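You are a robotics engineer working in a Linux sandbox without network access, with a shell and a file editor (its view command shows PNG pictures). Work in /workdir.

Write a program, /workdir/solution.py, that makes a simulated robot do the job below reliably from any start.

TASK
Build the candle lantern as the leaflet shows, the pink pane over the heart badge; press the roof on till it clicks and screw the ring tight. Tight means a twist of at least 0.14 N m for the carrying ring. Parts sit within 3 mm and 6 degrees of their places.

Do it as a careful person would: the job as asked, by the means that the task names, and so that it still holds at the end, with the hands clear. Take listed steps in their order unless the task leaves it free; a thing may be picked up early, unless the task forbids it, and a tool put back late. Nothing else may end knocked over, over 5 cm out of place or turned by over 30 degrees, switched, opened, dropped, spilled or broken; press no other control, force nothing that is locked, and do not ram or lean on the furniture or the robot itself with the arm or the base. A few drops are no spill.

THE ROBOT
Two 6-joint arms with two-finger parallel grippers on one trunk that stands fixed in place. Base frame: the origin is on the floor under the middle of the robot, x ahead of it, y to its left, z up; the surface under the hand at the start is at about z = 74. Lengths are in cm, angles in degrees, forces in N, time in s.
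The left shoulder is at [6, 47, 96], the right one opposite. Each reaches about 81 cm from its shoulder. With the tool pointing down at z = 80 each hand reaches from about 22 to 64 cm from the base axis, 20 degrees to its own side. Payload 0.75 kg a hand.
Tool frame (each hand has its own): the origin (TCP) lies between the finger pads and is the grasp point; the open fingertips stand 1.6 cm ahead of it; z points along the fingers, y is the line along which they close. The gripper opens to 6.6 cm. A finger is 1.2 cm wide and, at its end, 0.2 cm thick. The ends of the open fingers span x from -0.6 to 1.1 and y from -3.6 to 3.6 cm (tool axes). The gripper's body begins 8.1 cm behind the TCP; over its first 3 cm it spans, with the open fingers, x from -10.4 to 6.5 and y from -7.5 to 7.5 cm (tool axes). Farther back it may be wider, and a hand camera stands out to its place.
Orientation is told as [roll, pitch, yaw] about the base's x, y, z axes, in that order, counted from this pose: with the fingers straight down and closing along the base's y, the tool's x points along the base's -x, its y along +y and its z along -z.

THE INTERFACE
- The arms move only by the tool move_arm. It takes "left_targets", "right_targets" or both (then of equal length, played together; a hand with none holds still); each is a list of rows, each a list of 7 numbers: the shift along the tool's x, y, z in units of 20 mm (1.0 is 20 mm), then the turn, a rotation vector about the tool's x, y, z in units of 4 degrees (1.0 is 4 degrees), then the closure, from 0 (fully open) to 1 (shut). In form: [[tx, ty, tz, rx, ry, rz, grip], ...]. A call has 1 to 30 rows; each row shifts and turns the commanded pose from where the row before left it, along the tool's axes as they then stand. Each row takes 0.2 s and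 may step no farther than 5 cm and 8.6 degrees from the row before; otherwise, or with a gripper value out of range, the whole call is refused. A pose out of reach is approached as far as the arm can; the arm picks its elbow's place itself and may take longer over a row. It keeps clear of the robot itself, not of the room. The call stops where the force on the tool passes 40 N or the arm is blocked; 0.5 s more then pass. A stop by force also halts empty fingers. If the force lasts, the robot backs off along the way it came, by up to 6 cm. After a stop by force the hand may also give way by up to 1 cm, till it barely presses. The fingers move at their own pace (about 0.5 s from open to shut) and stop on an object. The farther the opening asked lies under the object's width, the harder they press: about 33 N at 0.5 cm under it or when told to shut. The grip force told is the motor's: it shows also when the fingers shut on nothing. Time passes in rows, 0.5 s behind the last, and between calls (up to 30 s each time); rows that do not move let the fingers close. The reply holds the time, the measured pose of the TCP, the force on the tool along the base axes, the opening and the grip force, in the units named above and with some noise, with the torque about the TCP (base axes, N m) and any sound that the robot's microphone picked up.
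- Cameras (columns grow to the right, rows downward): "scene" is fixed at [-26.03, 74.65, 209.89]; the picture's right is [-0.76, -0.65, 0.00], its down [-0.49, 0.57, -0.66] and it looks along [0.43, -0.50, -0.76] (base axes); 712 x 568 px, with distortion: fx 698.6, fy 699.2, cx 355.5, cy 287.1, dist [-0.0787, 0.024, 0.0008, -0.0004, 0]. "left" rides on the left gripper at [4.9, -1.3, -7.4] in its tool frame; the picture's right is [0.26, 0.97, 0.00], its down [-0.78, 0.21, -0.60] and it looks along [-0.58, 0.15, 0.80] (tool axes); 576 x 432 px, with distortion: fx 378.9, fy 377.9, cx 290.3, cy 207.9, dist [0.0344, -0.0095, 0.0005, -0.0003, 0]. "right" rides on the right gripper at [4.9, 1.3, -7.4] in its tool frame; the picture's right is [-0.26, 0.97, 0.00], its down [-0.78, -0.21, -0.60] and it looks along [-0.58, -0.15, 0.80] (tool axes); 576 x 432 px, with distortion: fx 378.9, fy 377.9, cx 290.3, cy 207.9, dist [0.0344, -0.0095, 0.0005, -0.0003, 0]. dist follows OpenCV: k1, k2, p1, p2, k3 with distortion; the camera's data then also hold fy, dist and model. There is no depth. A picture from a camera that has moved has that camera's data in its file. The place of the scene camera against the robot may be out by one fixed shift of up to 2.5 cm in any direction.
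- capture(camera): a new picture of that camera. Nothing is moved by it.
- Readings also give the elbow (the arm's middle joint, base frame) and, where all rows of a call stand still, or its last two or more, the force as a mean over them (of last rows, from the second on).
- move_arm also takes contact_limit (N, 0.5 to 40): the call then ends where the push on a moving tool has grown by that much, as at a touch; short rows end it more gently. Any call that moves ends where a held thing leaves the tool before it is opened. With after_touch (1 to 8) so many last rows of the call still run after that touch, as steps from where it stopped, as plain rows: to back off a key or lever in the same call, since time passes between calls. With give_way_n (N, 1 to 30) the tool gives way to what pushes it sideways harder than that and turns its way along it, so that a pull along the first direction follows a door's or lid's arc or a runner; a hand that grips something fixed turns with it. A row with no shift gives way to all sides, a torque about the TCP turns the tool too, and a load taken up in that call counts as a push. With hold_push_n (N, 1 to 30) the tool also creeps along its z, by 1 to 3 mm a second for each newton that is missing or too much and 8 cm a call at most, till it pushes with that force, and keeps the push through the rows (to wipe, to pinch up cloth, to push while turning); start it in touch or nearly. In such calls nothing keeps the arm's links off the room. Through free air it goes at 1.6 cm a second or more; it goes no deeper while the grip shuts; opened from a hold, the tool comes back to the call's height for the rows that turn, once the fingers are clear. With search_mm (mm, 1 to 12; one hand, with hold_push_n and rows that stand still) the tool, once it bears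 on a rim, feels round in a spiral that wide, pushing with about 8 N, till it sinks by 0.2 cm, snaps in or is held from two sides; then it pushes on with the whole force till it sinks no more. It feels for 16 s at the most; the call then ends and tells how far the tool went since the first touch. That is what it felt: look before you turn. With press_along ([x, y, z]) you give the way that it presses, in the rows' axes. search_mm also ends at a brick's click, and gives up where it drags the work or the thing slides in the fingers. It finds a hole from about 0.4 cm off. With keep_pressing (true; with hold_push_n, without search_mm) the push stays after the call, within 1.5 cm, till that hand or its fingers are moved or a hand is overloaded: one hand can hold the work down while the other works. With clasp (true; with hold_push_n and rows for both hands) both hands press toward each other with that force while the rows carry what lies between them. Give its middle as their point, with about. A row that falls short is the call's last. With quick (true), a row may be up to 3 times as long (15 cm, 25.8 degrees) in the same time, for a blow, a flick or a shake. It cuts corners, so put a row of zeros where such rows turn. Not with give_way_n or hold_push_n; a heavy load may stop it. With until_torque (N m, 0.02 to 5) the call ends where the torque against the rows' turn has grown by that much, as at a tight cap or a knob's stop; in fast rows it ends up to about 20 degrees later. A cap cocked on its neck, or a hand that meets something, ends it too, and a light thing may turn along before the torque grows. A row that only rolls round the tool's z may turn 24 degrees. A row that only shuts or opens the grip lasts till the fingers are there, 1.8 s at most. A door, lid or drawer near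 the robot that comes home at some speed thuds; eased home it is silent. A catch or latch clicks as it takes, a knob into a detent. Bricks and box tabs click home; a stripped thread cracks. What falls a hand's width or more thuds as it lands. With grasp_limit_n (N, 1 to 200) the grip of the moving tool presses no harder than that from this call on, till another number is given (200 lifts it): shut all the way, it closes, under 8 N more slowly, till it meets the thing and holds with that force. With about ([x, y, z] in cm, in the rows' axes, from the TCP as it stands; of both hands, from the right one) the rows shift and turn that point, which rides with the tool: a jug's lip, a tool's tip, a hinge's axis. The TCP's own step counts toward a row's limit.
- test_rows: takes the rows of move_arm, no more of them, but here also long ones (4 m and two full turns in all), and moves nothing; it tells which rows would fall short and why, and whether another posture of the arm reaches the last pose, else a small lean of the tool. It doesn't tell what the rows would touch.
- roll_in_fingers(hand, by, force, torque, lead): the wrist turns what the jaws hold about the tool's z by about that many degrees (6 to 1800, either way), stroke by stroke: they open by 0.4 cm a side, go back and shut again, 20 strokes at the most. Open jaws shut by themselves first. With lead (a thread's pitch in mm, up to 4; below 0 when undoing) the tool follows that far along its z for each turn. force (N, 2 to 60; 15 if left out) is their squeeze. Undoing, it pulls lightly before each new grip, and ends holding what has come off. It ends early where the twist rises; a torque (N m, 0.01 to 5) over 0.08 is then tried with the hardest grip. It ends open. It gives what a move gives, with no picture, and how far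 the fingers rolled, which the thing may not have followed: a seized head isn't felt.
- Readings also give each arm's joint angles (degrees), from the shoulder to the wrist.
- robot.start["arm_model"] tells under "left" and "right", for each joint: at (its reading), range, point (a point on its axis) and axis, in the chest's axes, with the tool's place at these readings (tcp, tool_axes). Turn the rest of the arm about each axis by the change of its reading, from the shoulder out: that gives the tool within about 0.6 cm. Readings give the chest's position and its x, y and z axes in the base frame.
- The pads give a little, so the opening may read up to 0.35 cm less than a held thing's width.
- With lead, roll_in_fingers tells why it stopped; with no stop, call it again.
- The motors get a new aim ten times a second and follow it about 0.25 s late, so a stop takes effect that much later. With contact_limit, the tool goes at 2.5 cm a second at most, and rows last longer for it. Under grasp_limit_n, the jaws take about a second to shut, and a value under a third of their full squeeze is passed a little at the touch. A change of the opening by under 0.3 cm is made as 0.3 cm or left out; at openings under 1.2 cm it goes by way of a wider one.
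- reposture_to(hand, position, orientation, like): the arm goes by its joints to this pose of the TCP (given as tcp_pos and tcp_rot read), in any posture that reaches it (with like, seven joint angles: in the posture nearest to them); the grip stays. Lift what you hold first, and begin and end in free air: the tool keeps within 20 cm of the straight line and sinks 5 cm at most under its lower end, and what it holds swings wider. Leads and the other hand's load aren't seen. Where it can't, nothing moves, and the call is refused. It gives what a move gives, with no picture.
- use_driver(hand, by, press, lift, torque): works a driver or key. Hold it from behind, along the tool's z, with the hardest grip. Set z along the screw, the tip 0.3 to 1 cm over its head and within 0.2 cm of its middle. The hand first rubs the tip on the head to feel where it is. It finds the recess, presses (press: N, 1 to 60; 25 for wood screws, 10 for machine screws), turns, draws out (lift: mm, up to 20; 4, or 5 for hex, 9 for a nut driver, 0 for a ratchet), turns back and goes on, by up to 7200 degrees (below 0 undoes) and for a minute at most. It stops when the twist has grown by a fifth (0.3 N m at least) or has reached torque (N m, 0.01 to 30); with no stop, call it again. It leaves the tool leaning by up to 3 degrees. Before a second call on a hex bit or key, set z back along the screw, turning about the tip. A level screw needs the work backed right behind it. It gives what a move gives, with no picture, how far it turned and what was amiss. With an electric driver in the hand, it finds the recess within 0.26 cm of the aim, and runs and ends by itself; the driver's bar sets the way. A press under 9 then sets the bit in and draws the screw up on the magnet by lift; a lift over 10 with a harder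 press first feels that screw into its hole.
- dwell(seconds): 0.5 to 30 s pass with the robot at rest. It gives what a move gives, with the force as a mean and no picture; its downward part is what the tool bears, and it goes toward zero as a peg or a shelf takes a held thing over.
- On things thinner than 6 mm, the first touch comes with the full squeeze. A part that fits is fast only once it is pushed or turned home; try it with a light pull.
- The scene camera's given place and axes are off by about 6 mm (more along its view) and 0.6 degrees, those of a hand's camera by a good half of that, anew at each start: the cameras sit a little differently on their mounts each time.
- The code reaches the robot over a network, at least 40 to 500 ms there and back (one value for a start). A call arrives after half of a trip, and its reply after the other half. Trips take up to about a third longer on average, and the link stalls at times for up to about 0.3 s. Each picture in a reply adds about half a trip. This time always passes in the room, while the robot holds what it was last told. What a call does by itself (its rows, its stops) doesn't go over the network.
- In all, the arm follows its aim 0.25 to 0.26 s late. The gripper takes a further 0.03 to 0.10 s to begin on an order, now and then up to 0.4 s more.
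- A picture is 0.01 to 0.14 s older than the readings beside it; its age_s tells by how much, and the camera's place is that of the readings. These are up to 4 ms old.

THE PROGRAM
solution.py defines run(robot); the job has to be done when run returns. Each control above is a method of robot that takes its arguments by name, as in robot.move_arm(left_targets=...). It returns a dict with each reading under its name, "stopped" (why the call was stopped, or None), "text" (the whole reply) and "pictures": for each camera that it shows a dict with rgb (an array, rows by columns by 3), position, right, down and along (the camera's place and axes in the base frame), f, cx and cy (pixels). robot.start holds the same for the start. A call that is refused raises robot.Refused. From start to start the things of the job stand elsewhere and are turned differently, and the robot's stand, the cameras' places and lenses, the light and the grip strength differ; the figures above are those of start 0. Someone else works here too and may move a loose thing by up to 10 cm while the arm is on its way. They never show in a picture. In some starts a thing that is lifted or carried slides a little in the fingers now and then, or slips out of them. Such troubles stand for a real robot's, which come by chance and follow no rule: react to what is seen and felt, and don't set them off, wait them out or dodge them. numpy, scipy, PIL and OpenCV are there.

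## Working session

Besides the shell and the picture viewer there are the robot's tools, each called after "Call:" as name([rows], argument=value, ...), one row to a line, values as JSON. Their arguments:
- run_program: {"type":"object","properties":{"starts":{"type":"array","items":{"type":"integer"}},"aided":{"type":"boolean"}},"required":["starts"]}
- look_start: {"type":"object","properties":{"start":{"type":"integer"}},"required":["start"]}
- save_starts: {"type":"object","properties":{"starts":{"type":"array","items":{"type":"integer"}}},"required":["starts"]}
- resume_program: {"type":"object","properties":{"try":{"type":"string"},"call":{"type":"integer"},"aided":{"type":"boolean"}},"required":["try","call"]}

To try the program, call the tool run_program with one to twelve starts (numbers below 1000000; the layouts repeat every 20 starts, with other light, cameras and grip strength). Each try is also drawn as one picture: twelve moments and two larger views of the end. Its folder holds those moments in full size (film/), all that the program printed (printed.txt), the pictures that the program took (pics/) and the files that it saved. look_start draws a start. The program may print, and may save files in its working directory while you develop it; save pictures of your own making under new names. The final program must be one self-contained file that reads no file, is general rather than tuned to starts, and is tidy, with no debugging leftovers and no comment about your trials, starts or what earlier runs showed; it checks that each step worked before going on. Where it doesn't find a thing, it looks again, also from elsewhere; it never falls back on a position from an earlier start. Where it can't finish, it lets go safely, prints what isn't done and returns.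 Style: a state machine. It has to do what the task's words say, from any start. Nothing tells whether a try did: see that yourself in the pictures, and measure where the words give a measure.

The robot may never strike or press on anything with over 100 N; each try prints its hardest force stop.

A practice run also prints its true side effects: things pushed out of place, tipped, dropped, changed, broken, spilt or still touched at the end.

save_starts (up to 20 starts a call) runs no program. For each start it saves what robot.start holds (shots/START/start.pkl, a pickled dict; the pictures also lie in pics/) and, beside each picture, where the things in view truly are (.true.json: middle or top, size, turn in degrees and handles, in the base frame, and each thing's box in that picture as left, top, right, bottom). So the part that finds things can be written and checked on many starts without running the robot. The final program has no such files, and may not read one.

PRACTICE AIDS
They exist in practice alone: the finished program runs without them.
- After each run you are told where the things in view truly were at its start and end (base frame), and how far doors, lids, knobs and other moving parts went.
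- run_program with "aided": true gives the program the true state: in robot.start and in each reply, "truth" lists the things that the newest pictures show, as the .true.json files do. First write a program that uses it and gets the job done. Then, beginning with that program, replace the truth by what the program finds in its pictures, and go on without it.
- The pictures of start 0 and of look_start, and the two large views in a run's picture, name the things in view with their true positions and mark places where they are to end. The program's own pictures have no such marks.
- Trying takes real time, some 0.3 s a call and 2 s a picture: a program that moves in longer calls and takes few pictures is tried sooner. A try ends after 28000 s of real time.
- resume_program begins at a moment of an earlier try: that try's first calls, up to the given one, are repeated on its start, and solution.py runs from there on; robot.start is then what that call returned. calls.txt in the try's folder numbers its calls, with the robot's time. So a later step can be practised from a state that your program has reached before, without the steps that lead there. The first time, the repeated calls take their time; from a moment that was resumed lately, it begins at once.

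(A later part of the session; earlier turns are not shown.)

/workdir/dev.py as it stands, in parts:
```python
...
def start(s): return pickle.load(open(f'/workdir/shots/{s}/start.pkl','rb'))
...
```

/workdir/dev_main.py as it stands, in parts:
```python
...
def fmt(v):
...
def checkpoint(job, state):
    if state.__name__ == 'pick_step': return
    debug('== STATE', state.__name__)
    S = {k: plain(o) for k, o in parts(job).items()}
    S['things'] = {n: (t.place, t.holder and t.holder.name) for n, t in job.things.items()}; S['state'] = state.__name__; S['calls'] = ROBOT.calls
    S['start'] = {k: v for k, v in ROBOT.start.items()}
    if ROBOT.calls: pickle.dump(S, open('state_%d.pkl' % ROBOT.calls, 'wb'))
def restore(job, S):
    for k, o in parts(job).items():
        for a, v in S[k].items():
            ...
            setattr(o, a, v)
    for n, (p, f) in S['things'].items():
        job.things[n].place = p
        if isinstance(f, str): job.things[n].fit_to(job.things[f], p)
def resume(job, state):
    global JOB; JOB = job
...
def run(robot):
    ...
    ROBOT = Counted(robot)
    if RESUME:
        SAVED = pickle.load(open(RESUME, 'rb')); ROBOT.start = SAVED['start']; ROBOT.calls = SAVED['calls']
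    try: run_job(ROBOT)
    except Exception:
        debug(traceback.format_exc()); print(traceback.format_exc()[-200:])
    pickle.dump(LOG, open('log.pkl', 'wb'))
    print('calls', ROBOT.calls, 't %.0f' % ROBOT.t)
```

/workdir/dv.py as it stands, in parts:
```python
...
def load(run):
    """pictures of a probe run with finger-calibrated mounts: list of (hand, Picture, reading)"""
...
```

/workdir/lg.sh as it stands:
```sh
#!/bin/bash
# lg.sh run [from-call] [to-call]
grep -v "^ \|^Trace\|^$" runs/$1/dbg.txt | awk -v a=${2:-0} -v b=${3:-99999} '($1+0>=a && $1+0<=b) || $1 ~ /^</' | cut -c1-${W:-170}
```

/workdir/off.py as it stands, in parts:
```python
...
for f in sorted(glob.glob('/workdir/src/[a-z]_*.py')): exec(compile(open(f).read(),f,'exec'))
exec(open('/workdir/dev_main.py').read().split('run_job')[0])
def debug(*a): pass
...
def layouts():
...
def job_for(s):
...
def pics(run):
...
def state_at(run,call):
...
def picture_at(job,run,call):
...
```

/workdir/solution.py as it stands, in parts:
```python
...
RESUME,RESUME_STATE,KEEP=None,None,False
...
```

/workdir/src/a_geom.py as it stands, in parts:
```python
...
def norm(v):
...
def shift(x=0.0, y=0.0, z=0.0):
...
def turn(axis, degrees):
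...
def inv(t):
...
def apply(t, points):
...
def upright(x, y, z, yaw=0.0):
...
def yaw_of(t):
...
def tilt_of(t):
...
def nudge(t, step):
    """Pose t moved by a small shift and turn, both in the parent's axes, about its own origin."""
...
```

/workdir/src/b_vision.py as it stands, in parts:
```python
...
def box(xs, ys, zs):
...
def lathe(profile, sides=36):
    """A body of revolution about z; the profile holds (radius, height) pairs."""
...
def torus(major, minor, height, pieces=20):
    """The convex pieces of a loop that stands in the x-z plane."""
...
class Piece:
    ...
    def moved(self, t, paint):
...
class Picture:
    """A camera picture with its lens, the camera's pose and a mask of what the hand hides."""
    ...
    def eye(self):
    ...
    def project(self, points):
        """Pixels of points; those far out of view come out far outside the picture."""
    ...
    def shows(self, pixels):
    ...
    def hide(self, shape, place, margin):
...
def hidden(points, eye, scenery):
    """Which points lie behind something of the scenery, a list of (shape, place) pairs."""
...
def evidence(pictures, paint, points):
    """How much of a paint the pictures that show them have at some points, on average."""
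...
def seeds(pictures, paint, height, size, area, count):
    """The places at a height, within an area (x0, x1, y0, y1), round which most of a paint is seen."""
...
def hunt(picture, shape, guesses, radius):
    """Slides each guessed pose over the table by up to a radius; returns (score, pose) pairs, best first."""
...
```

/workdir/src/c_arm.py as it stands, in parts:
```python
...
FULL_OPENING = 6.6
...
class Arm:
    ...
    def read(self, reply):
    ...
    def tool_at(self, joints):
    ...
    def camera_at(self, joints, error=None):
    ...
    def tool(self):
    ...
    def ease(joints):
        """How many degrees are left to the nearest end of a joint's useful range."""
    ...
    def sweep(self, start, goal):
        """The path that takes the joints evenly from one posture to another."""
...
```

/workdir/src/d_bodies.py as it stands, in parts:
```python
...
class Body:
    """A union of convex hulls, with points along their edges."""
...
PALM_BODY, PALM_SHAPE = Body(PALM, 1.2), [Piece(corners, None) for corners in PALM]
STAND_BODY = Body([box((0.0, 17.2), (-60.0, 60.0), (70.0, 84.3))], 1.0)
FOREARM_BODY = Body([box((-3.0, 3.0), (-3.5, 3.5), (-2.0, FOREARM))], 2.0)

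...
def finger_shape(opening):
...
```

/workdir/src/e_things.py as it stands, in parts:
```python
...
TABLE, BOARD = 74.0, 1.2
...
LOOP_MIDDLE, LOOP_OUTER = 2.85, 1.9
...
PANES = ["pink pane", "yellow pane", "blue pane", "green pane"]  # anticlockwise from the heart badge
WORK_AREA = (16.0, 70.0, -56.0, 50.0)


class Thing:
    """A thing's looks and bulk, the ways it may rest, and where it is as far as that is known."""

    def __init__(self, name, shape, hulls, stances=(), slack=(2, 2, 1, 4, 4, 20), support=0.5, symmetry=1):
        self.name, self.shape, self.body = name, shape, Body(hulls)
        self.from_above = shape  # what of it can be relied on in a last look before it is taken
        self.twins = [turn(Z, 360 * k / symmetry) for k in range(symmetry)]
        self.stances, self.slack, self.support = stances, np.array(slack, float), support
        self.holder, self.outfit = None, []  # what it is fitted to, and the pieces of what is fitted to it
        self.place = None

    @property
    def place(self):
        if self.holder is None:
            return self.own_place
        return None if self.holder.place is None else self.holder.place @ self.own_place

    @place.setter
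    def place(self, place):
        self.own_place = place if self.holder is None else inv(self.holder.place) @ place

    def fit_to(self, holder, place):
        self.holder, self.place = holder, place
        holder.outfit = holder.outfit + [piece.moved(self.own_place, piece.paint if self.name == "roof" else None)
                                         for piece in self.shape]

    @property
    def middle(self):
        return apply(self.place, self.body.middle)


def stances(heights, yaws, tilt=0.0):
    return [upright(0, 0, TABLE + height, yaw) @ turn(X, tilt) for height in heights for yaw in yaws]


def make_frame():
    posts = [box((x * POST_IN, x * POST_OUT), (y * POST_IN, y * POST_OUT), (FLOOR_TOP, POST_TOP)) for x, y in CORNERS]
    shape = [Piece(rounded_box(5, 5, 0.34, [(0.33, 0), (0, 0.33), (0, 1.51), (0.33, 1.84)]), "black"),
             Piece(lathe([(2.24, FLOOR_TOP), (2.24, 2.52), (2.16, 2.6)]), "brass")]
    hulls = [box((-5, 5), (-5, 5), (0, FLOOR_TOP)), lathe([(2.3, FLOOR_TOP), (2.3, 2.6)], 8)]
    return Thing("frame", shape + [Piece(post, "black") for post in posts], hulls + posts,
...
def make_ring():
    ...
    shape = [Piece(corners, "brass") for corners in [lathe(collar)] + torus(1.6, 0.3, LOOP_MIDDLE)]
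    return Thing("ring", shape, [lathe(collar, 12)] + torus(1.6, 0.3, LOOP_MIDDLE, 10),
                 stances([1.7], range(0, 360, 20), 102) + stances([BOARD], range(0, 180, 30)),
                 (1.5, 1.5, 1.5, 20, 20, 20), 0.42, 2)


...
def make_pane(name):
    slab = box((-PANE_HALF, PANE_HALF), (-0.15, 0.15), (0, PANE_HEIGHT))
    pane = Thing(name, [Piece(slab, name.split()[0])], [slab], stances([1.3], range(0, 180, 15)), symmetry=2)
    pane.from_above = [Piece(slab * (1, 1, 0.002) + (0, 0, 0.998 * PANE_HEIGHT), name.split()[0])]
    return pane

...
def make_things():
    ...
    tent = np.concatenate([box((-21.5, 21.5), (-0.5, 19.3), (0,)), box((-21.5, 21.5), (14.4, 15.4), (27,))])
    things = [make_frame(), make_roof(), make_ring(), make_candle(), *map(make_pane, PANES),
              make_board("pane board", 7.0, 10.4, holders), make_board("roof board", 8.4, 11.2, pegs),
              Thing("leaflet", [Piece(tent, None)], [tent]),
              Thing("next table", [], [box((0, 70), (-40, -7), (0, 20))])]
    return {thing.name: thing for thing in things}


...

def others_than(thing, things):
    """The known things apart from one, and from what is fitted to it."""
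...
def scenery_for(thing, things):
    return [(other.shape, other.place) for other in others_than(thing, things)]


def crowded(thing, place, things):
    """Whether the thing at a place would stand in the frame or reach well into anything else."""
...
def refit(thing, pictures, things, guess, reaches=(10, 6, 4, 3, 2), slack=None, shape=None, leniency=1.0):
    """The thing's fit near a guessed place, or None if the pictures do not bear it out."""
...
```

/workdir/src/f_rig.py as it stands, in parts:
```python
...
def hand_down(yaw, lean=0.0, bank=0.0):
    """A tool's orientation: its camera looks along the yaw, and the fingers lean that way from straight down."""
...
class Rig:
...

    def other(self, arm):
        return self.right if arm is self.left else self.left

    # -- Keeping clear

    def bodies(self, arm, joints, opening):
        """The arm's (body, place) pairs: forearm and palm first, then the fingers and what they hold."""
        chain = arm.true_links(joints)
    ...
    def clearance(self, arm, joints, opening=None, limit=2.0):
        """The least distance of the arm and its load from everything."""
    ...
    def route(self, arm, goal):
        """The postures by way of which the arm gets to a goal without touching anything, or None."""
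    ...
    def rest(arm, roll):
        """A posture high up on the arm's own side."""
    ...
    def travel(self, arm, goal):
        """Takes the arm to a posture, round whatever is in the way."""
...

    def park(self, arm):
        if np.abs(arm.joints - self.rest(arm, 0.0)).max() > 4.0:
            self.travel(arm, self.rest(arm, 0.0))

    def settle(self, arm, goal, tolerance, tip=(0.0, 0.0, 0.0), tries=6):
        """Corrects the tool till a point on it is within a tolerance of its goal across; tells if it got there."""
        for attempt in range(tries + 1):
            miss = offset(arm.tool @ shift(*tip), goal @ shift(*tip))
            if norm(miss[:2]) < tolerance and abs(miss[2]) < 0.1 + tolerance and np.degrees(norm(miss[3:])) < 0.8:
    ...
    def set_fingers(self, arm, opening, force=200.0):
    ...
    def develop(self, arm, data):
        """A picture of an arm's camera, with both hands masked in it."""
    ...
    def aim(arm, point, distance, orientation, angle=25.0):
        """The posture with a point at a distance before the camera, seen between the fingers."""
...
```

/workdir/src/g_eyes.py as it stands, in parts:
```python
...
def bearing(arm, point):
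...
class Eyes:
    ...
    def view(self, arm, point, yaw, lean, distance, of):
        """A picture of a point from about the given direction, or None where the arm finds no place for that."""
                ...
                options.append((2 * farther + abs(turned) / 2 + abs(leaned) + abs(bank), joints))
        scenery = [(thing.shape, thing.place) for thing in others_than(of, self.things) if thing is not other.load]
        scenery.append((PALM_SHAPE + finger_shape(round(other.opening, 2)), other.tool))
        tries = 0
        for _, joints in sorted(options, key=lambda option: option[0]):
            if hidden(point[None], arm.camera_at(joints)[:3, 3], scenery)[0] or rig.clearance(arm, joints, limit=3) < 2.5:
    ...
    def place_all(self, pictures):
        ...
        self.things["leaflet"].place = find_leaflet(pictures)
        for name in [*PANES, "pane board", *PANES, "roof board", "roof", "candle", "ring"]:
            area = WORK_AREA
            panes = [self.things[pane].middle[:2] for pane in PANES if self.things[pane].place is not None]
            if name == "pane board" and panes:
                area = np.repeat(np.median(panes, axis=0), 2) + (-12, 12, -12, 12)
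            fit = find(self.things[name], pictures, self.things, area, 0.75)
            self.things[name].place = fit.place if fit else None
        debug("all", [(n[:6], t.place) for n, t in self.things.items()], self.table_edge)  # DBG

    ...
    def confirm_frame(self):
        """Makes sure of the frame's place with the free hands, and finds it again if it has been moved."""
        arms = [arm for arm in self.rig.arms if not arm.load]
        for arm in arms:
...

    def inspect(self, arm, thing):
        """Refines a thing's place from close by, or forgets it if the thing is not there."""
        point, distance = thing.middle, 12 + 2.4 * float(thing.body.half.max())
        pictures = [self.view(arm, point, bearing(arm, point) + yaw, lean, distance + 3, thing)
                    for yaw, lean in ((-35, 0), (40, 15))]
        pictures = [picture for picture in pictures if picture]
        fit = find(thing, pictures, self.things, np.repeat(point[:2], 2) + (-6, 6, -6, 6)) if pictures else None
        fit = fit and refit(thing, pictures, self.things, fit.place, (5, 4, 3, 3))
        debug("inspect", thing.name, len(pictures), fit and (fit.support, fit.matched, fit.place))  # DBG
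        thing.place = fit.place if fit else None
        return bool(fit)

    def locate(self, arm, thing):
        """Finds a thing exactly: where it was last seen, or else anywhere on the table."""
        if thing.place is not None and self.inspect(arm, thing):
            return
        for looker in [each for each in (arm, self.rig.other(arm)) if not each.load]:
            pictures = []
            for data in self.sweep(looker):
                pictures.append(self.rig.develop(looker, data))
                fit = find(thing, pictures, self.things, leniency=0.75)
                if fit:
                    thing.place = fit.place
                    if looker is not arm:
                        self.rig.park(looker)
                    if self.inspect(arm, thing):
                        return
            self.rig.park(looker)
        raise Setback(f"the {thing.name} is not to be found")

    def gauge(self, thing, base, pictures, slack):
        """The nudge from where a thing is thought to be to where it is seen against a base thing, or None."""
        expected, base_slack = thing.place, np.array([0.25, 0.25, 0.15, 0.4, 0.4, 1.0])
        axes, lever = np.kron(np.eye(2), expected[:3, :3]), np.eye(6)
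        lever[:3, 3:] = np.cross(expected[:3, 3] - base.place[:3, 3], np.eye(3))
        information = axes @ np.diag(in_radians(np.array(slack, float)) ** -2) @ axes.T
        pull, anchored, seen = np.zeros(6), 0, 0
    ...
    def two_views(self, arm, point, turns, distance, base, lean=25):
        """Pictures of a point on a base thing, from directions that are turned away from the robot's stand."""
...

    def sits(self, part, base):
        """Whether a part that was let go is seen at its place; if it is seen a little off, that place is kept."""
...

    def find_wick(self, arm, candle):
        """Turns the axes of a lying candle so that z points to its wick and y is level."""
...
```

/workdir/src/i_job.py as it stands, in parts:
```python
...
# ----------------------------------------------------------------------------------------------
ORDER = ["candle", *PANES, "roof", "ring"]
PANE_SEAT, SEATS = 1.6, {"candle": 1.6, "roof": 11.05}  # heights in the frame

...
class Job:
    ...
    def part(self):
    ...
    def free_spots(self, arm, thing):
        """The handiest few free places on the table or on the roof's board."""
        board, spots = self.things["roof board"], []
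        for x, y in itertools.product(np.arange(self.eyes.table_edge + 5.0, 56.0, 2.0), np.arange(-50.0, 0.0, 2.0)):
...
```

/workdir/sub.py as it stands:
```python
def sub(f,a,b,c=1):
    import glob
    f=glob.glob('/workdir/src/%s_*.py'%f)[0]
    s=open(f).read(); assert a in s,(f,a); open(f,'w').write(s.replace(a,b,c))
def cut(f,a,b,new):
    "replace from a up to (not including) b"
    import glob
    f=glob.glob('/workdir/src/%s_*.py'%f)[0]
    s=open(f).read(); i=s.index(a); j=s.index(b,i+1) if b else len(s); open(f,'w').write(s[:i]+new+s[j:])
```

```bash
cd /workdir && python - <<'E'
from sub import *
# ---- things
cut('e','class Thing:','def stances(','''class Thing:
    """A thing's looks and bulk, the ways it may rest, and where it is as far as that is known."""

    def __init__(self, name, shape, hulls, stances=(), slack=(2, 2, 1, 4, 4, 20), support=0.5, symmetry=1):
        self.name, self.shape, self.body = name, shape, Body(hulls)
        self.from_above = shape  # what of it can be relied on in a last look before it is taken
        self.core = max(shape, key=lambda piece: piece.radius * bool(piece.paint)).middle  # where its paint is
        self.twins = [turn(Z, 360 * k / symmetry) for k in range(symmetry)]
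        self.stances, self.slack, self.support = stances, np.array(slack, float), support
        self.holder, self.fitted = None, {}  # what it is fitted to, and the pieces of what is fitted to it
        self.place, self.done = None, False

    @property
    def place(self):
        if self.holder is None:
            return self.own_place
        return None if self.holder.place is None else self.holder.place @ self.own_place

    @place.setter
    def place(self, place):
        self.own_place = place if self.holder is None else inv(self.holder.place) @ place

    @property
    def outfit(self):
        return [piece for pieces in self.fitted.values() for piece in pieces]

    @property
    def middle(self):
        return apply(self.place, self.body.middle)

    def fit_to(self, holder, place):
        self.holder, self.place = holder, place
        holder.fitted[self.name] = [piece.moved(self.own_place, piece.paint if self.name == "roof" else None)
                                    for piece in self.shape]

    def come_off(self):
        del self.holder.fitted[self.name]
        self.own_place, self.holder = self.place, None


''')
sub('e','''    return Thing("ring", shape, [lathe(collar, 12)] + torus(1.6, 0.3, LOOP_MIDDLE, 10),
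                 stances([1.7], range(0, 360, 20), 102) + stances([BOARD], range(0, 180, 30)),
                 (1.5, 1.5, 1.5, 20, 20, 20), 0.42, 2)
''','''    ring = Thing("ring", shape, [lathe(collar, 12)] + torus(1.6, 0.3, LOOP_MIDDLE, 10),
                 stances([1.7], range(0, 360, 20), 102) + stances([BOARD], range(0, 180, 30)),
                 (1.5, 1.5, 1.5, 20, 20, 20), 0.42, 2)
    ring.core = ring.body.middle
    return ring
''')
sub('e','''    pane = Thing(name, [Piece(slab, name.split()[0])], [slab], stances([1.3], range(0, 180, 15)), symmetry=2)
''','''    pane = Thing(name, [Piece(slab, name.split()[0])], [slab], stances([1.3], range(0, 180, 15)),
                 (2, 2, 1, 0.05, 0.05, 20), symmetry=2)
''')
sub('e','''              Thing("next table", [], [box((0, 70), (-40, -7), (0, 20))])]
    return {thing.name: thing for thing in things}
''','''              Thing("next table", [Piece(beside * (1, 1, 0.01), None)], [beside])]
    return {thing.name: thing for thing in things}
''')
sub('e','''    things = [make_frame()''','''    beside = box((0, 70), (-40, -7), (0, 20))
    things = [make_frame()''')
sub('d','STAND_BODY = Body([box((0.0, 17.2), (-60.0, 60.0), (70.0, 84.3))], 1.0)','''STAND_BODY = Body([box((0.0, 17.2), (-60.0, 60.0), (70.0, 84.3))], 1.0)
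STAND_SHAPE = [Piece(box((0.0, 16.0), (-60.0, 60.0), (70.0, 83.0)), None)]''')
sub('e','''    return [(other.shape, other.place) for other in others_than(thing, things)]
''','''    """What may hide a thing, as (shape, place) pairs."""
    return [(other.shape, other.place) for other in others_than(thing, things)] + [(STAND_SHAPE, np.eye(4))]
''')
E
sed -n '/^def find(/,/^def find_badge/p' src/e_things.py | head -5; W=200 ./lg.sh 022_start28 320 420 | grep -v "REPLY\|view failed" | head -30; W=200 ./lg.sh 022_start24 260 330 | grep -v "REPLY\|view failed" | head -12
```

```text
def find(thing, pictures, things, area=WORK_AREA, leniency=1.0):
    """The best fit of a thing anywhere in an area, or None."""
    shape, paint, scenery, fits = thing.shape + thing.outfit, thing.shape[0].paint, scenery_for(thing, things), []
    ways = [stance @ turn(Z, yaw) for stance in thing.stances for yaw in range(0, 360 if thing.outfit else 1, 90)]
    bulk = max((piece for piece in shape if piece.paint), key=lambda piece: piece.radius)
323 792s == STATE check_part
323 792s sits roof left False
325 797s sits roof right False
325 797s SITS roof False
325 797s == STATE fetch_part
330 810s inspect ring 2 None
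356 874s SETBACK the ring is not to be found
356 874s == STATE recover
356 874s == STATE check_frame
358 878s sight left (270 0.75) 0.92 True
360 883s sight left (255 0.82) 2.17 True
362 889s sight left None 2.17 False
365 899s sight right (241 0.72) 0.51 True
367 903s sight right (227 0.73) 1.79 True
369 910s sight right (210 0.66) 2.63 True
370 915s == STATE fetch_part
396 975s SETBACK the ring is not to be found
396 975s == STATE recover
396 975s == STATE check_frame
398 979s sight left (267 0.70) 2.27 True
400 984s sight left (244 0.79) 1.79 True
402 990s sight left (168 0.51) 12.08 True
405 1000s sight right (245 0.73) 0.73 True
407 1004s sight right (204 0.66) 2.15 True
409 1012s sight right None 2.15 False
410 1018s == STATE fetch_part
260 558s push 26.00 (3.40 1.30 17.30) [-0.1 -0.1 -0.2]
261 559s push 30.00 (5.80 3.10 20.80) [-0.1 -0.1 -0.2]
265 568s == STATE check_part
265 568s sits roof left False
267 572s sits roof right False
267 572s SITS roof False
267 572s == STATE fetch_part
271 580s inspect ring 2 (0.63 180 <34.88 -34.94 74.89 y-135.0 t96.1>)
271 580s chosen ring -7.00 <40.00 -27.05 77.05 y90.0 t138.0> <39.35 -25.63 78.65 y150.0 t130.0> 3.55
271 580s chosen ring -6.65 <40.52 -26.91 77.05 y120.0 t138.0> <39.35 -25.63 78.65 y150.0 t130.0> 3.55
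271 580s chosen ring -3.16 <41.19 -26.69 76.79 y-30.0 t150.0> <34.25 -20.43 78.99 y120.0 t118.0> 3.55
271 580s chosen ring 0.89 <41.37 -26.00 76.79 y0.0 t150.0> <34.25 -20.43 78.99 y120.0 t118.0> 3.55
```

```bash
cd /workdir && N=4 python ringlog.py 022_start{22,23,24,25,27,28,29,30,31,32} | cut -c1-170; for s in 22 23 24 25 27 28 29 30 31 32; do echo -n "$s: "; grep -n "STATE fetch_part" runs/022_start$s/dbg.txt | awk '{print $1}' | cut -d: -f2 | tr '\n' ' ' | cut -c1-80; echo -n " | roof: "; grep "STATE fit_roof" runs/022_start$s/dbg.txt | awk '{print $1}' | tr '\n' ' '; echo; done
```

```text
== 022_start22
   n= 0
== 022_start23
   285 76.59 y174.4 t124.1 | g2.04 z77.43 t170.6>t167.0 | c1.89 dz-2.8
   306 76.29 y20.7 t101.8 | g2.04 z77.25 t177.9>t165.3 | c1.91 dz-1.8
   326 76.38 y154.2 t105.2 | g2.04 z77.18 t162.4>t168.0 | c1.90 dz-0.9
   344 76.30 y20.6 t102.8 | g2.04 z77.24 t176.8>t165.3 | c1.90 dz-1.0
   n= 77
== 022_start24
   271 74.89 y-135.0 t96.1 | g2.04 z75.73 t161.0>t160.8 | c1.85 dz-1.5
   291 76.32 y-172.9 t105.6 | g2.04 z77.11 t163.9>t160.9 | c1.88 dz-2.6
   310 76.28 y155.2 t105.3 | g2.04 z77.08 t164.0>t160.9 | c1.88 dz-2.0
   330 76.30 y157.0 t105.0 | g2.04 z77.10 t164.0>t160.9 | c1.88 dz-0.4 | 338LEFT
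   n= 46
== 022_start25
   386 75.55 y-106.8 t93.1 | g2.04 z76.49 t165.2>t180.0 | c0.00 dz2.7 | 396the fingers missed the ring
   416 74.62 y-163.5 t82.6 | 416the ring lies where the
   431 none
   439 none
   n= 24
== 022_start27
   375 76.46 y-94.7 t122.1 | g2.04 z77.29 t147.8>t168.0 | c1.90 dz-0.4
   395 76.45 y20.5 t105.4 | g2.04 z77.40 t176.4>t165.3 | c1.90 dz-2.4
   417 76.25 y-44.2 t105.4 | g2.04 z77.20 t176.5>t165.3 | c1.89 dz-1.6 | 425LEFT
   446 76.21 y-39.9 t104.6 | g2.04 z77.16 t177.3>t165.3 | c1.88 dz-2.4
   n= 29
== 022_start28
   330 none | 356the ring is not to | 396the ring is not to | 436the ring is not to | 476the ring is not to | 516the ring is not to | 556the ring is not to
   n= 1
== 022_start29
   377 none
   383 76.81 y78.7 t122.9 | g2.04 z77.42 t159.0>t165.3 | c1.85 dz-1.2
   403 75.45 y63.7 t104.6 | g3.55 z75.65 t147.2>t118.0 | c3.46 dz1.2
   424 75.25 y4.3 t2.2 | g3.40 z78.30 t177.8>t180.0 | c3.27 dz0.1 | fit_ring | screw_ring
   n= 4
== 022_start30
   302 76.31 y-147.4 t98.8 | g2.04 z77.30 t170.6>t165.3 | c1.90 dz-1.9
   320 76.45 y51.6 t104.0 | g2.04 z77.43 t163.4>t168.0 | c1.90 dz-1.0
   338 76.47 y17.6 t106.5 | g2.04 z77.36 t174.5>t165.3 | c1.87 dz-1.3
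   356 76.40 y107.4 t104.3 | g2.04 z77.21 t163.9>t168.0 | c1.90 dz-0.8
   n= 31
== 022_start31
   268 76.45 y-26.8 t111.3 | g2.04 z77.38 t157.0>t168.0 | c1.86 dz-1.6
   286 75.15 y-178.8 t104.3 | g2.04 z75.97 t164.2>t168.0 | c1.86 dz-2.3
   305 75.07 y66.6 t105.4 | g2.04 z75.87 t164.6>t168.0 | c1.90 dz-1.0
   324 75.08 y61.2 t104.6 | g2.04 z75.89 t165.4>t168.0 | c1.90 dz-2.1 | 333LEFT
   n= 38
== 022_start32
   447 76.18 y63.8 t114.3 | g3.55 z75.84 t137.1>t118.0 | c3.44 dz0.3
   467 75.35 y8.0 t0.6 | g3.40 z78.40 t179.4>t180.0 | c3.25 dz-0.0 | fit_ring | screw_ring
   n= 2
22: 70 94 128 177 231 263 297 349 
 | roof: 308 
23: 64 96 128 161 201 245 281 301 321 339 358 377 398 416 446 463 482 502 521 540 55
 | roof: 257 
24: 65 100 131 164 197 228 267 286 305 325 355 373 392 410 431 450 470 488 507 527 5
 | roof: 239 
25: 64 99 135 273 308 341 382 412 431 471 511 551 
 | roof: 353 
27: 64 100 137 182 218 338 371 390 412 442 460 492 524 541 559 580 600 619 637 656 6
 | roof: 349 
28: 66 91 113 147 195 227 258 290 325 370 410 450 490 530 
 | roof: 301 
29: 105 128 148 184 223 254 284 338 373 398 418 
 | roof: 349 
30: 63 87 121 156 199 232 265 298 315 333 351 370 390 411 429 447 477 495 514 536 55
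 | roof: 276 
31: 63 97 135 166 196 226 264 281 300 319 350 367 386 404 422 441 460 480 499 517 53
 | roof: 238 
32: 64 97 128 161 370 409 443 461 
 | roof: 420 
```

```bash
cd /workdir && python - <<'E'
from sub import *
cut('e','def find(thing','def find_badge','''def merit(fit):
    return fit.support * fit.matched ** 0.2


def best_turn(thing, pictures, things, place, pivot, slack=None, leniency=1.0):
    """The best fit of a thing that is turned any way about the upright line through a pivot, or None."""
    fits = [refit(thing, pictures, things, shift(*pivot) @ turn(Z, yaw) @ shift(*-pivot) @ place, (8, 6, 4, 3),
                  slack, leniency=leniency) for yaw in range(0, 360, 30)]
    return max(filter(None, fits), key=merit, default=None)


def find(thing, pictures, things, area=WORK_AREA, leniency=1.0):
    """The best fit of a thing anywhere in an area, or None."""
    shape, paint, scenery, fits = thing.shape + thing.outfit, thing.shape[0].paint, scenery_for(thing, things), []
    ways = [stance @ turn(Z, yaw) for stance in thing.stances for yaw in range(0, 360 if thing.outfit else 1, 90)]
    height = np.median([apply(stance, thing.core)[2] for stance in thing.stances])
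    size = 2 * float(np.median(thing.body.half))
    for seed in seeds(pictures, paint, height, size, area, 5):
        around = seed + 0.3 * size * np.array([(0, 0, 0), X, -X, Y, -Y])
        rated = [(evidence([picture], paint, around).mean(), picture)
                 for picture in pictures if picture.shows(picture.project(around)).all()]
        rated = [(amount / norm(picture.eye - seed), picture) for amount, picture in rated
                 if amount >= 0.15 * max(amount for amount, _ in rated)]
        views = [picture for _, picture in sorted(rated, key=lambda pair: -pair[0])[:4]]
        guesses = [shift(*(seed - apply(stance, thing.core))[:2]) @ stance for stance in ways]
        found = [refit(thing, views, things, guess, (10, 6, 4, 3), leniency=0.7 * leniency) for picture in views[:2]
                 for score, guess in hunt(picture, shape, guesses, 1.0 + 0.3 * size)[:2] if score > 0.12]
        found = list(filter(None, found))
        if found and thing.name == "ring":
            loop = max(found, key=merit).place
            found.append(best_turn(thing, views, things, loop, apply(loop, LOOP_MIDDLE * Z), leniency=leniency))
        fits += [fit for fit in found
                 if fit and fit.support > thing.support * leniency and not crowded(thing, fit.place, things)]
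        if fits and max(fit.support for fit in fits) > 0.8:
            break
    return max(fits, key=merit, default=None)


''')
sub('e','''    shape, paint, scenery, fits = thing.shape + thing.outfit, thing.shape[0].paint, scenery_for(thing, things), []
''','''    shape, paint, fits = thing.shape + thing.outfit, thing.shape[0].paint, []
''')
# dev harness
s=open('dev_main.py').read()
s=s.replace("S['things'] = {n: (t.place, t.holder and t.holder.name) for n, t in job.things.items()}","S['things'] = {n: (t.place, t.holder and t.holder.name, t.done) for n, t in job.things.items()}")
s=s.replace("""    for n, (p, f) in S['things'].items():
        job.things[n].place = p
        if isinstance(f, str): job.things[n].fit_to(job.things[f], p)
""","""    for n, (p, f, *d) in S['things'].items():
        job.things[n].place = p
        if isinstance(f, str): job.things[n].fit_to(job.things[f], p)
        job.things[n].done = d[0] if d else isinstance(f, str)
""")
s=s.replace("""    if RESUME:
        SAVED = pickle.load(open(RESUME, 'rb')); ROBOT""","""    if RESUME:
        f = RESUME
        if 'auto' in f:
            import glob
            def near(f):
                S = pickle.load(open(f, 'rb'))
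                return np.abs(S['left']['reading'][:3, 3] - robot.start['left_tcp_pos']).sum() + np.abs(S['right']['reading'][:3, 3] - robot.start['right_tcp_pos']).sum() + np.abs(np.subtract(S['start']['chest position'], robot.start['chest position'])).sum()
            f = min(glob.glob('/workdir/auto/*.pkl'), key=near); print(f, near(f))
        SAVED = pickle.load(open(f, 'rb')); ROBOT""")
open('dev_main.py','w').write(s)
E
cat > p3.py <<'E'
from off import *
import os
# ring finding on the first inspect pictures of run 022
for run,call in [('23',285),('24',271),('25',386),('25',416),('27',375),('28',330),('29',377),('29',383),('30',302),('31',268),('32',447)]:
    r='022_start'+run; job=state_at(r,call); ring=job.things['ring']
    cs=[c for c in pics(r) if c<=call][-2:]
    ps=[picture_at(job,r,c) for c in cs]
    guess=ring.middle if ring.place is not None else None
    t=time.time()
    fit=find(ring,ps,job.things,WORK_AREA)
    print(run,call,cs,fmt(guess) if guess is not None else None,fit and (round(fit.support,2),fit.matched,fmt(fit.place),fmt(apply(fit.place,ring.body.middle)),round(fit.place[2,0],2)),'%.1fs'%(time.time()-t))
E
python p3.py
```

```text
23 285 [283, 285] [46.2 -8.7 75.3] (0.72, 192, '<45.97 -10.49 76.59 y174.5 t124.1>', '[46.3 -8.6 75.3]', np.float64(0.04)) 1.3s
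24 271 [269, 271] [32.7 -34.2 74.8] (0.63, 187, '<34.88 -34.94 74.90 y-137.5 t96.4>', '[32.8 -33.8 74.6]', np.float64(-0.32)) 1.7s
25 386 [384, 386] [35.5 -30.1 74.6] (0.58, 203, '<36.02 -32.09 74.98 y-171.3 t79.8>', '[35.5 -29.9 75.4]', np.float64(-0.09)) 1.3s
25 416 [414, 416] [35.6 -29.7 74.9] (0.65, 115, '<35.95 -31.96 74.81 y-167.4 t86.3>', '[35.6 -29.7 75.0]', np.float64(0.05)) 1.3s
27 375 [373, 375] [31.7 -20.5 75.4] (0.58, 190, '<33.76 -20.53 76.46 y-94.2 t122.1>', '[31.8 -20.3 75.2]', np.float64(0.04)) 1.4s
28 330 [327, 330] [19.5 -25.4 75.2] (0.88, 111, '<19.70 -26.53 74.26 y156.0 t86.4>', '[19.4 -24.2 74.4]', np.float64(-0.5)) 0.7s
29 377 [375, 377] [37.8 17.5 77.8] None 1.1s
29 383 [381, 383] [37.8 17.5 77.8] (0.73, 221, '<41.24 -35.56 76.80 y78.1 t122.7>', '[43.0 -36.5 75.5]', np.float64(0.25)) 2.0s
30 302 [300, 302] [41.2 -36.9 75.8] (0.75, 220, '<41.55 -39.08 76.30 y-147.2 t98.6>', '[41.2 -36.8 76.0]', np.float64(0.4)) 1.5s
31 268 [266, 268] [45.0 -25.5 75.3] (0.62, 212, '<45.59 -23.22 76.45 y-27.1 t111.3>', '[44.9 -25.3 75.6]', np.float64(-0.15)) 1.6s
32 447 [445, 447] [45.1 -37.6 74.8] (0.71, 245, '<42.74 -36.55 76.18 y63.7 t114.2>', '[44.5 -37.7 75.2]', np.float64(0.12)) 2.2s
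```

```bash
cd /workdir && cat > p3.py <<'E'
from off import *
L=layouts()
for run,call in [('22',349),('23',285),('24',271),('25',386),('25',416),('25',431),('25',439),('27',375),('28',330),('29',383),('30',302),('31',268),('32',447)]:
    r='022_start'+run; job=state_at(r,call); b=job.things['roof board']
    cs=[c for c in pics(r) if c<=call][-2:]
    ps=[picture_at(job,r,c) for c in cs]
    fit=refit(b,ps,job.things,b.place,(14,10,6,4),(1,1,.1,.3,.3,5))
    f2=find(b,ps,job.things,np.repeat(b.middle[:2],2)+(-10,10,-10,10))
    t=L[int(run)%20]['roof board']
    print(run,call,t[0][:2],t[2],fmt(b.place),fit and (round(fit.support,2),fit.matched,fmt(fit.place)),f2 and (round(f2.support,2),f2.matched,fmt(f2.place)))
E
python p3.py; grep -h seated runs/022_start*/dbg.txt | awk '{printf "%s ",$4}'
```

```text
22 349 [38.6, -30.7] -73.0 <38.82 -30.54 74.13 y107.3 t0.3> (1.0, 61, '<38.43 -30.68 74.11 y106.5 t0.2>') None
23 285 [39.3, -16.9] -101.0 <39.02 -16.80 74.03 y79.0 t0.3> (0.97, 337, '<39.01 -16.79 73.98 y79.0 t0.1>') None
24 271 [39.8, -23.1] -84.0 <40.11 -23.19 74.00 y95.6 t0.4> (0.99, 431, '<40.22 -23.05 73.93 y95.6 t0.2>') (1.0, 239, '<40.19 -23.02 73.92 y95.4 t0.1>')
25 386 [45.1, -24.0] -105.0 <44.73 -23.87 74.01 y74.9 t0.3> (0.98, 504, '<44.85 -23.87 73.98 y74.7 t0.3>') (0.97, 497, '<44.84 -23.87 73.98 y74.7 t0.3>')
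25 416 [45.1, -24.0] -105.0 <44.73 -23.87 74.01 y74.9 t0.3> None (1.0, 264, '<45.44 -22.24 73.97 y74.0 t0.4>')
25 431 [45.1, -24.0] -105.0 <44.73 -23.87 74.01 y74.9 t0.3> (0.95, 141, '<45.28 -22.35 73.94 y74.1 t0.3>') None
25 439 [45.1, -24.0] -105.0 <44.73 -23.87 74.01 y74.9 t0.3> (1.0, 376, '<45.49 -22.31 73.92 y74.3 t0.2>') None
27 375 [43.8, -24.3] -95.0 <43.91 -24.09 74.01 y84.8 t0.3> (0.97, 377, '<44.01 -24.00 73.93 y84.8 t0.3>') (0.99, 274, '<44.05 -23.99 73.91 y84.8 t0.3>')
28 330 [32.1, -23.4] -79.0 <31.69 -23.26 74.05 y101.2 t0.2> (0.84, 327, '<31.90 -23.28 74.12 y101.1 t0.1>') (0.77, 188, '<31.98 -23.27 74.10 y101.1 t0.1>')
29 383 [48.7, -26.7] -82.0 <48.84 -26.61 74.00 y98.3 t0.4> (0.94, 399, '<49.21 -26.51 74.21 y98.1 t0.3>') (0.97, 239, '<49.27 -26.40 74.11 y98.1 t0.1>')
30 302 [47.3, -33.2] -110.0 <47.19 -33.39 74.06 y69.2 t0.3> (0.96, 516, '<47.18 -33.38 74.01 y69.5 t0.3>') (1.0, 306, '<47.21 -33.36 73.99 y69.5 t0.3>')
31 268 [43.8, -16.1] -110.0 <43.59 -16.54 73.91 y69.5 t0.3> (0.99, 472, '<43.61 -16.36 73.97 y69.5 t0.5>') (0.98, 294, '<43.66 -16.31 73.90 y69.5 t0.4>')
32 447 [37.0, -29.1] -77.0 <37.18 -28.58 73.98 y103.6 t0.5> (0.94, 302, '<37.20 -28.68 74.21 y103.5 t0.1>') None
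-0.00 -0.04 -0.15 0.01 -0.01 -0.06 -0.04 -0.09 0.00 -0.07 0.02 0.03 0.01 0.00 -0.05 0.04 0.04 -0.01 -0.01 0.03 0.53 -0.04 0.04 -0.00 0.10 0.01 -0.01 0.09 -0.01 0.06 0.05 -0.08 -0.02 0.03 0.05 -0.01 0.21 -0.08 0.00 -0.01 -0.13 0.90 -0.03 -0.01 0.12 0.03 -0.05 0.68 0.01 -0.03 0.03 0.02 -0.04 -0.05 
```

```bash
cd /workdir && python - <<'E'
from sub import *
# ---------------- rig
cut('f','    def park(self, arm):','    def settle(','''    def park(self, arm):
        """Takes an arm to its rest; the other one goes to its own first if it is in the way."""
        if np.abs(arm.joints - self.rest(arm, 0.0)).max() > 4.0:
            if self.route(arm, self.rest(arm, 0.0)) is None:
                self.travel(self.other(arm), self.rest(self.other(arm), 0.0))
            self.travel(arm, self.rest(arm, 0.0))

''')
sub('f','''    def other(self, arm):
        return self.right if arm is self.left else self.left
''','''    def other(self, arm):
        return self.right if arm is self.left else self.left

    @property
    def free_arms(self):
        return [arm for arm in self.arms if not arm.load]
''')
# ---------------- eyes
sub('g','''        scenery = [(thing.shape, thing.place) for thing in others_than(of, self.things) if thing is not other.load]
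        scenery.append((PALM_SHAPE + finger_shape(round(other.opening, 2)), other.tool))
''','''        scenery = [(thing.shape, thing.place) for thing in others_than(of, self.things)
                   if thing is not other.load and "board" not in thing.name]
        scenery += [(PALM_SHAPE + finger_shape(round(other.opening, 2)), other.tool), (STAND_SHAPE, np.eye(4))]
''')
cut('g','        for name in [*PANES, "pane board"','        debug("all"','''        for name in [*PANES, "pane board", *PANES, "roof board", "roof", "candle", "ring"]:
            thing, mates = self.things[name], PANES if name == "pane board" else ["roof board"] * (name in ORDER[-2:])
            middles = [self.things[mate].middle for mate in mates if self.things[mate].place is not None]
            area = around(np.median(middles, axis=0), 12.0 if name == "pane board" else 20.0) if middles else WORK_AREA
            fit = find(thing, pictures, self.things, area, 0.75)
            thing.place = fit.place if fit else None
''')
sub('g','arms = [arm for arm in self.rig.arms if not arm.load]','arms = self.rig.free_arms')
cut('g','    def inspect(self','    def gauge(','''    def inspect(self, arm, thing):
        """Refines a thing's place, and that of its board, from close by; forgets it if the thing is not there."""
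        point, distance = thing.middle, 15 + 2.4 * float(thing.body.half.max())
        views = (self.view(arm, point, bearing(arm, point) + yaw, lean, distance, thing)
                 for yaw, lean in ((-35, 0), (40, 15), (-80, -15), (85, -15)))
        pictures = list(itertools.islice(filter(None, views), 2))
        board = self.things["pane board" if thing.name in PANES else "roof board"]
        if pictures and board.place is not None:
            fit = (refit(board, pictures, self.things, board.place, (14, 10, 6, 4), (0.5, 0.5, 0.1, 0.3, 0.3, 3), leniency=1.9)
                   or find(board, pictures, self.things, around(board.middle, 10.0), 1.9))
            board.place = fit.place if fit and fit.matched > 150 else board.place
        fit = find(thing, pictures, self.things, around(point, 6.0)) if pictures else None
        fit = fit and refit(thing, pictures, self.things, fit.place, (5, 4, 3, 3))
        debug("inspect", thing.name, len(pictures), fit and (fit.support, fit.matched, fit.place))  # DBG
        thing.place = fit.place if fit else None
        return bool(fit)

    def locate(self, arm, thing):
        """Finds a thing exactly, where it was last seen or else anywhere on the table; tells if it did."""
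        if thing.place is not None and self.inspect(arm, thing):
            return True
        for looker in [each for each in (arm, self.rig.other(arm)) if not each.load]:
            self.rig.park(self.rig.other(looker))
            pictures = []
            for data in self.sweep(looker):
                pictures.append(self.rig.develop(looker, data))
                fit = find(thing, pictures, self.things, leniency=0.75)
                if fit:
                    thing.place = fit.place
                    if looker is not arm:
                        self.rig.park(looker)
                    if self.inspect(arm, thing):
                        return True
        return False

''')
cut('g','    def sits(self','    def find_wick(','''    def sits(self, part):
        """Whether a part that was let go is seen at its place in the lantern."""
        base = self.things["roof"] if part.name == "ring" else self.frame
        point = apply(part.place, (0, 0, 2 * part.body.half[2] + 0.3))
        for arm in sorted(self.rig.free_arms, key=lambda arm: norm(arm.tool[:3, 3] - point)):
            self.rig.set_fingers(arm, FULL_OPENING)
            pictures = self.two_views(arm, point, (20, -35), 24, base, 0 if part.name == "candle" else 25)
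            if pictures and part.name == "ring":
                fit = best_turn(part, pictures, self.things, part.place, part.middle, (0.3, 0.3, 0.3, 2.0, 2.0, 20.0))
                part.place = upright(*part.place[:3, 3], yaw_of(fit.place if fit else part.place))
            step = self.gauge(part, base, pictures, (0.5, 0.5, 0.8, 3.0, 3.0, 3.0)) if pictures else None
            if step is not None:
                seen = nudge(part.place, step)
                debug("sits", part.name, arm.side, apply(seen, part.body.middle) - part.middle, tilt_of(seen))  # DBG
                if norm(apply(seen, part.body.middle) - part.middle) < 0.45 and tilt_of(seen) < 6.0:
                    return True
            debug("SITS NOT", part.name, arm.side, len(pictures))  # DBG
            self.rig.park(arm)
        return False

''')
sub('e','''def others_than(''','''def around(point, reach):
    """The area of the table within a reach of a point."""
    return np.repeat(point[:2], 2) + np.array([-reach, reach, -reach, reach])


def others_than(''')
sub('e','''WORK_AREA =''','''ORDER = ["candle", *PANES, "roof", "ring"]
WORK_AREA =''')
sub('i','''ORDER = ["candle", *PANES, "roof", "ring"]
''','')
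E
cat > p3.py <<'E'
from off import *
job=job_for(8); rig=job.rig
xs=np.arange(18,62,3.); ys=np.arange(8,-54,-3.)
pts=np.array([[(x,y,75.) for y in ys] for x in xs])
arm=job.right
d=pickle.load(open('shots/8/start.pkl','rb'))['pictures']['right']
cnt=np.zeros(pts.shape[:2],int)
def show(c): 
    for r,x in zip(c,xs): print('%2d '%x+''.join(str(v) if v else '.' for v in r))
for k,(x, y, distance, yaw, lean) in enumerate(((42, 24, 50, 0, -5), (44, 2, 45, -30, 10), (34, 12, 44, -85, -8),(36, 33, 38, 10, -10), (48, 20, 36, -20, 10), (28, 20, 38, -50, -10),(22,30,36,-100,-15),(22,26,34,100,-15),(22,30,36,-120,-15),(23,22,34,120,-15))):
    j=rig.aim(arm,np.array([x,-y,74.]),distance,hand_down(-yaw,lean),22.)
    p=Picture(d,arm.camera_at(j),[1,1,1]); p.hide(finger_shape(6.6),arm.tool_at(j),4)
    P=pts.reshape(-1,3); v=p.shows(p.project(P))&~hidden(P,p.eye,[(STAND_SHAPE,np.eye(4))])
    print(k,'ease %.0f'%arm.ease(j),fmt(p.eye),'clear %.1f'%rig.clearance(arm,j),v.sum(), 'near strip',''.join('#' if q else '.' for q in v.reshape(cnt.shape)[1]))
    if k<6: cnt+=v.reshape(cnt.shape)
    if k in(3,5): show(cnt)
E
python p3.py
```

```text
0 ease 12 [27.4 -19.3 121.6] clear 2.0 177 near strip .....................
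1 ease 39 [21.3 -10.2 112.0] clear 2.0 120 near strip .....................
2 ease 19 [28.9 -22.2 116.5] clear 2.0 146 near strip ###...###............
3 ease 31 [28.9 -28.1 111.0] clear 2.0 139 near strip ..................###
18 ......111............
21 111...111.........111
24 1111111111.....111222
27 1111111111...12222222
30 221111111122222222222
33 222222222332222222222
36 222333344332222222211
39 233333444444322222211
42 333333444334322222221
45 333332433334322221121
48 332222333334432221111
51 222221233334432221111
54 222111232344432222111
57 221112232244442222211
60 211112222234333222211
4 ease 53 [29.0 -23.3 104.4] clear 2.0 104 near strip .....................
5 ease 29 [20.2 -23.7 111.0] clear 2.0 187 near strip .......#####.........
18 ......22211..........
21 111...122111......111
24 1111122222111..111222
27 111222222211123222222
30 332222222233333322222
33 333333333443333333222
36 333444455443333333211
39 344555666666533333211
42 445555666555444443221
45 445554655555444441121
48 443333555545544442111
51 333333455545544442111
54 333223454555543433211
57 332234454355542333311
60 322334444345433223321
6 ease 32 [19.4 -34.9 109.6] clear 2.0 140 near strip ################.....
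7 ease 30 [25.9 -22.5 107.6] clear 2.0 73 near strip .........############
8 ease 35 [21.2 -35.5 109.6] clear 2.0 103 near strip ################.....
9 ease 1 [27.8 -20.0 107.6] clear 2.0 69 near strip ......###############
```

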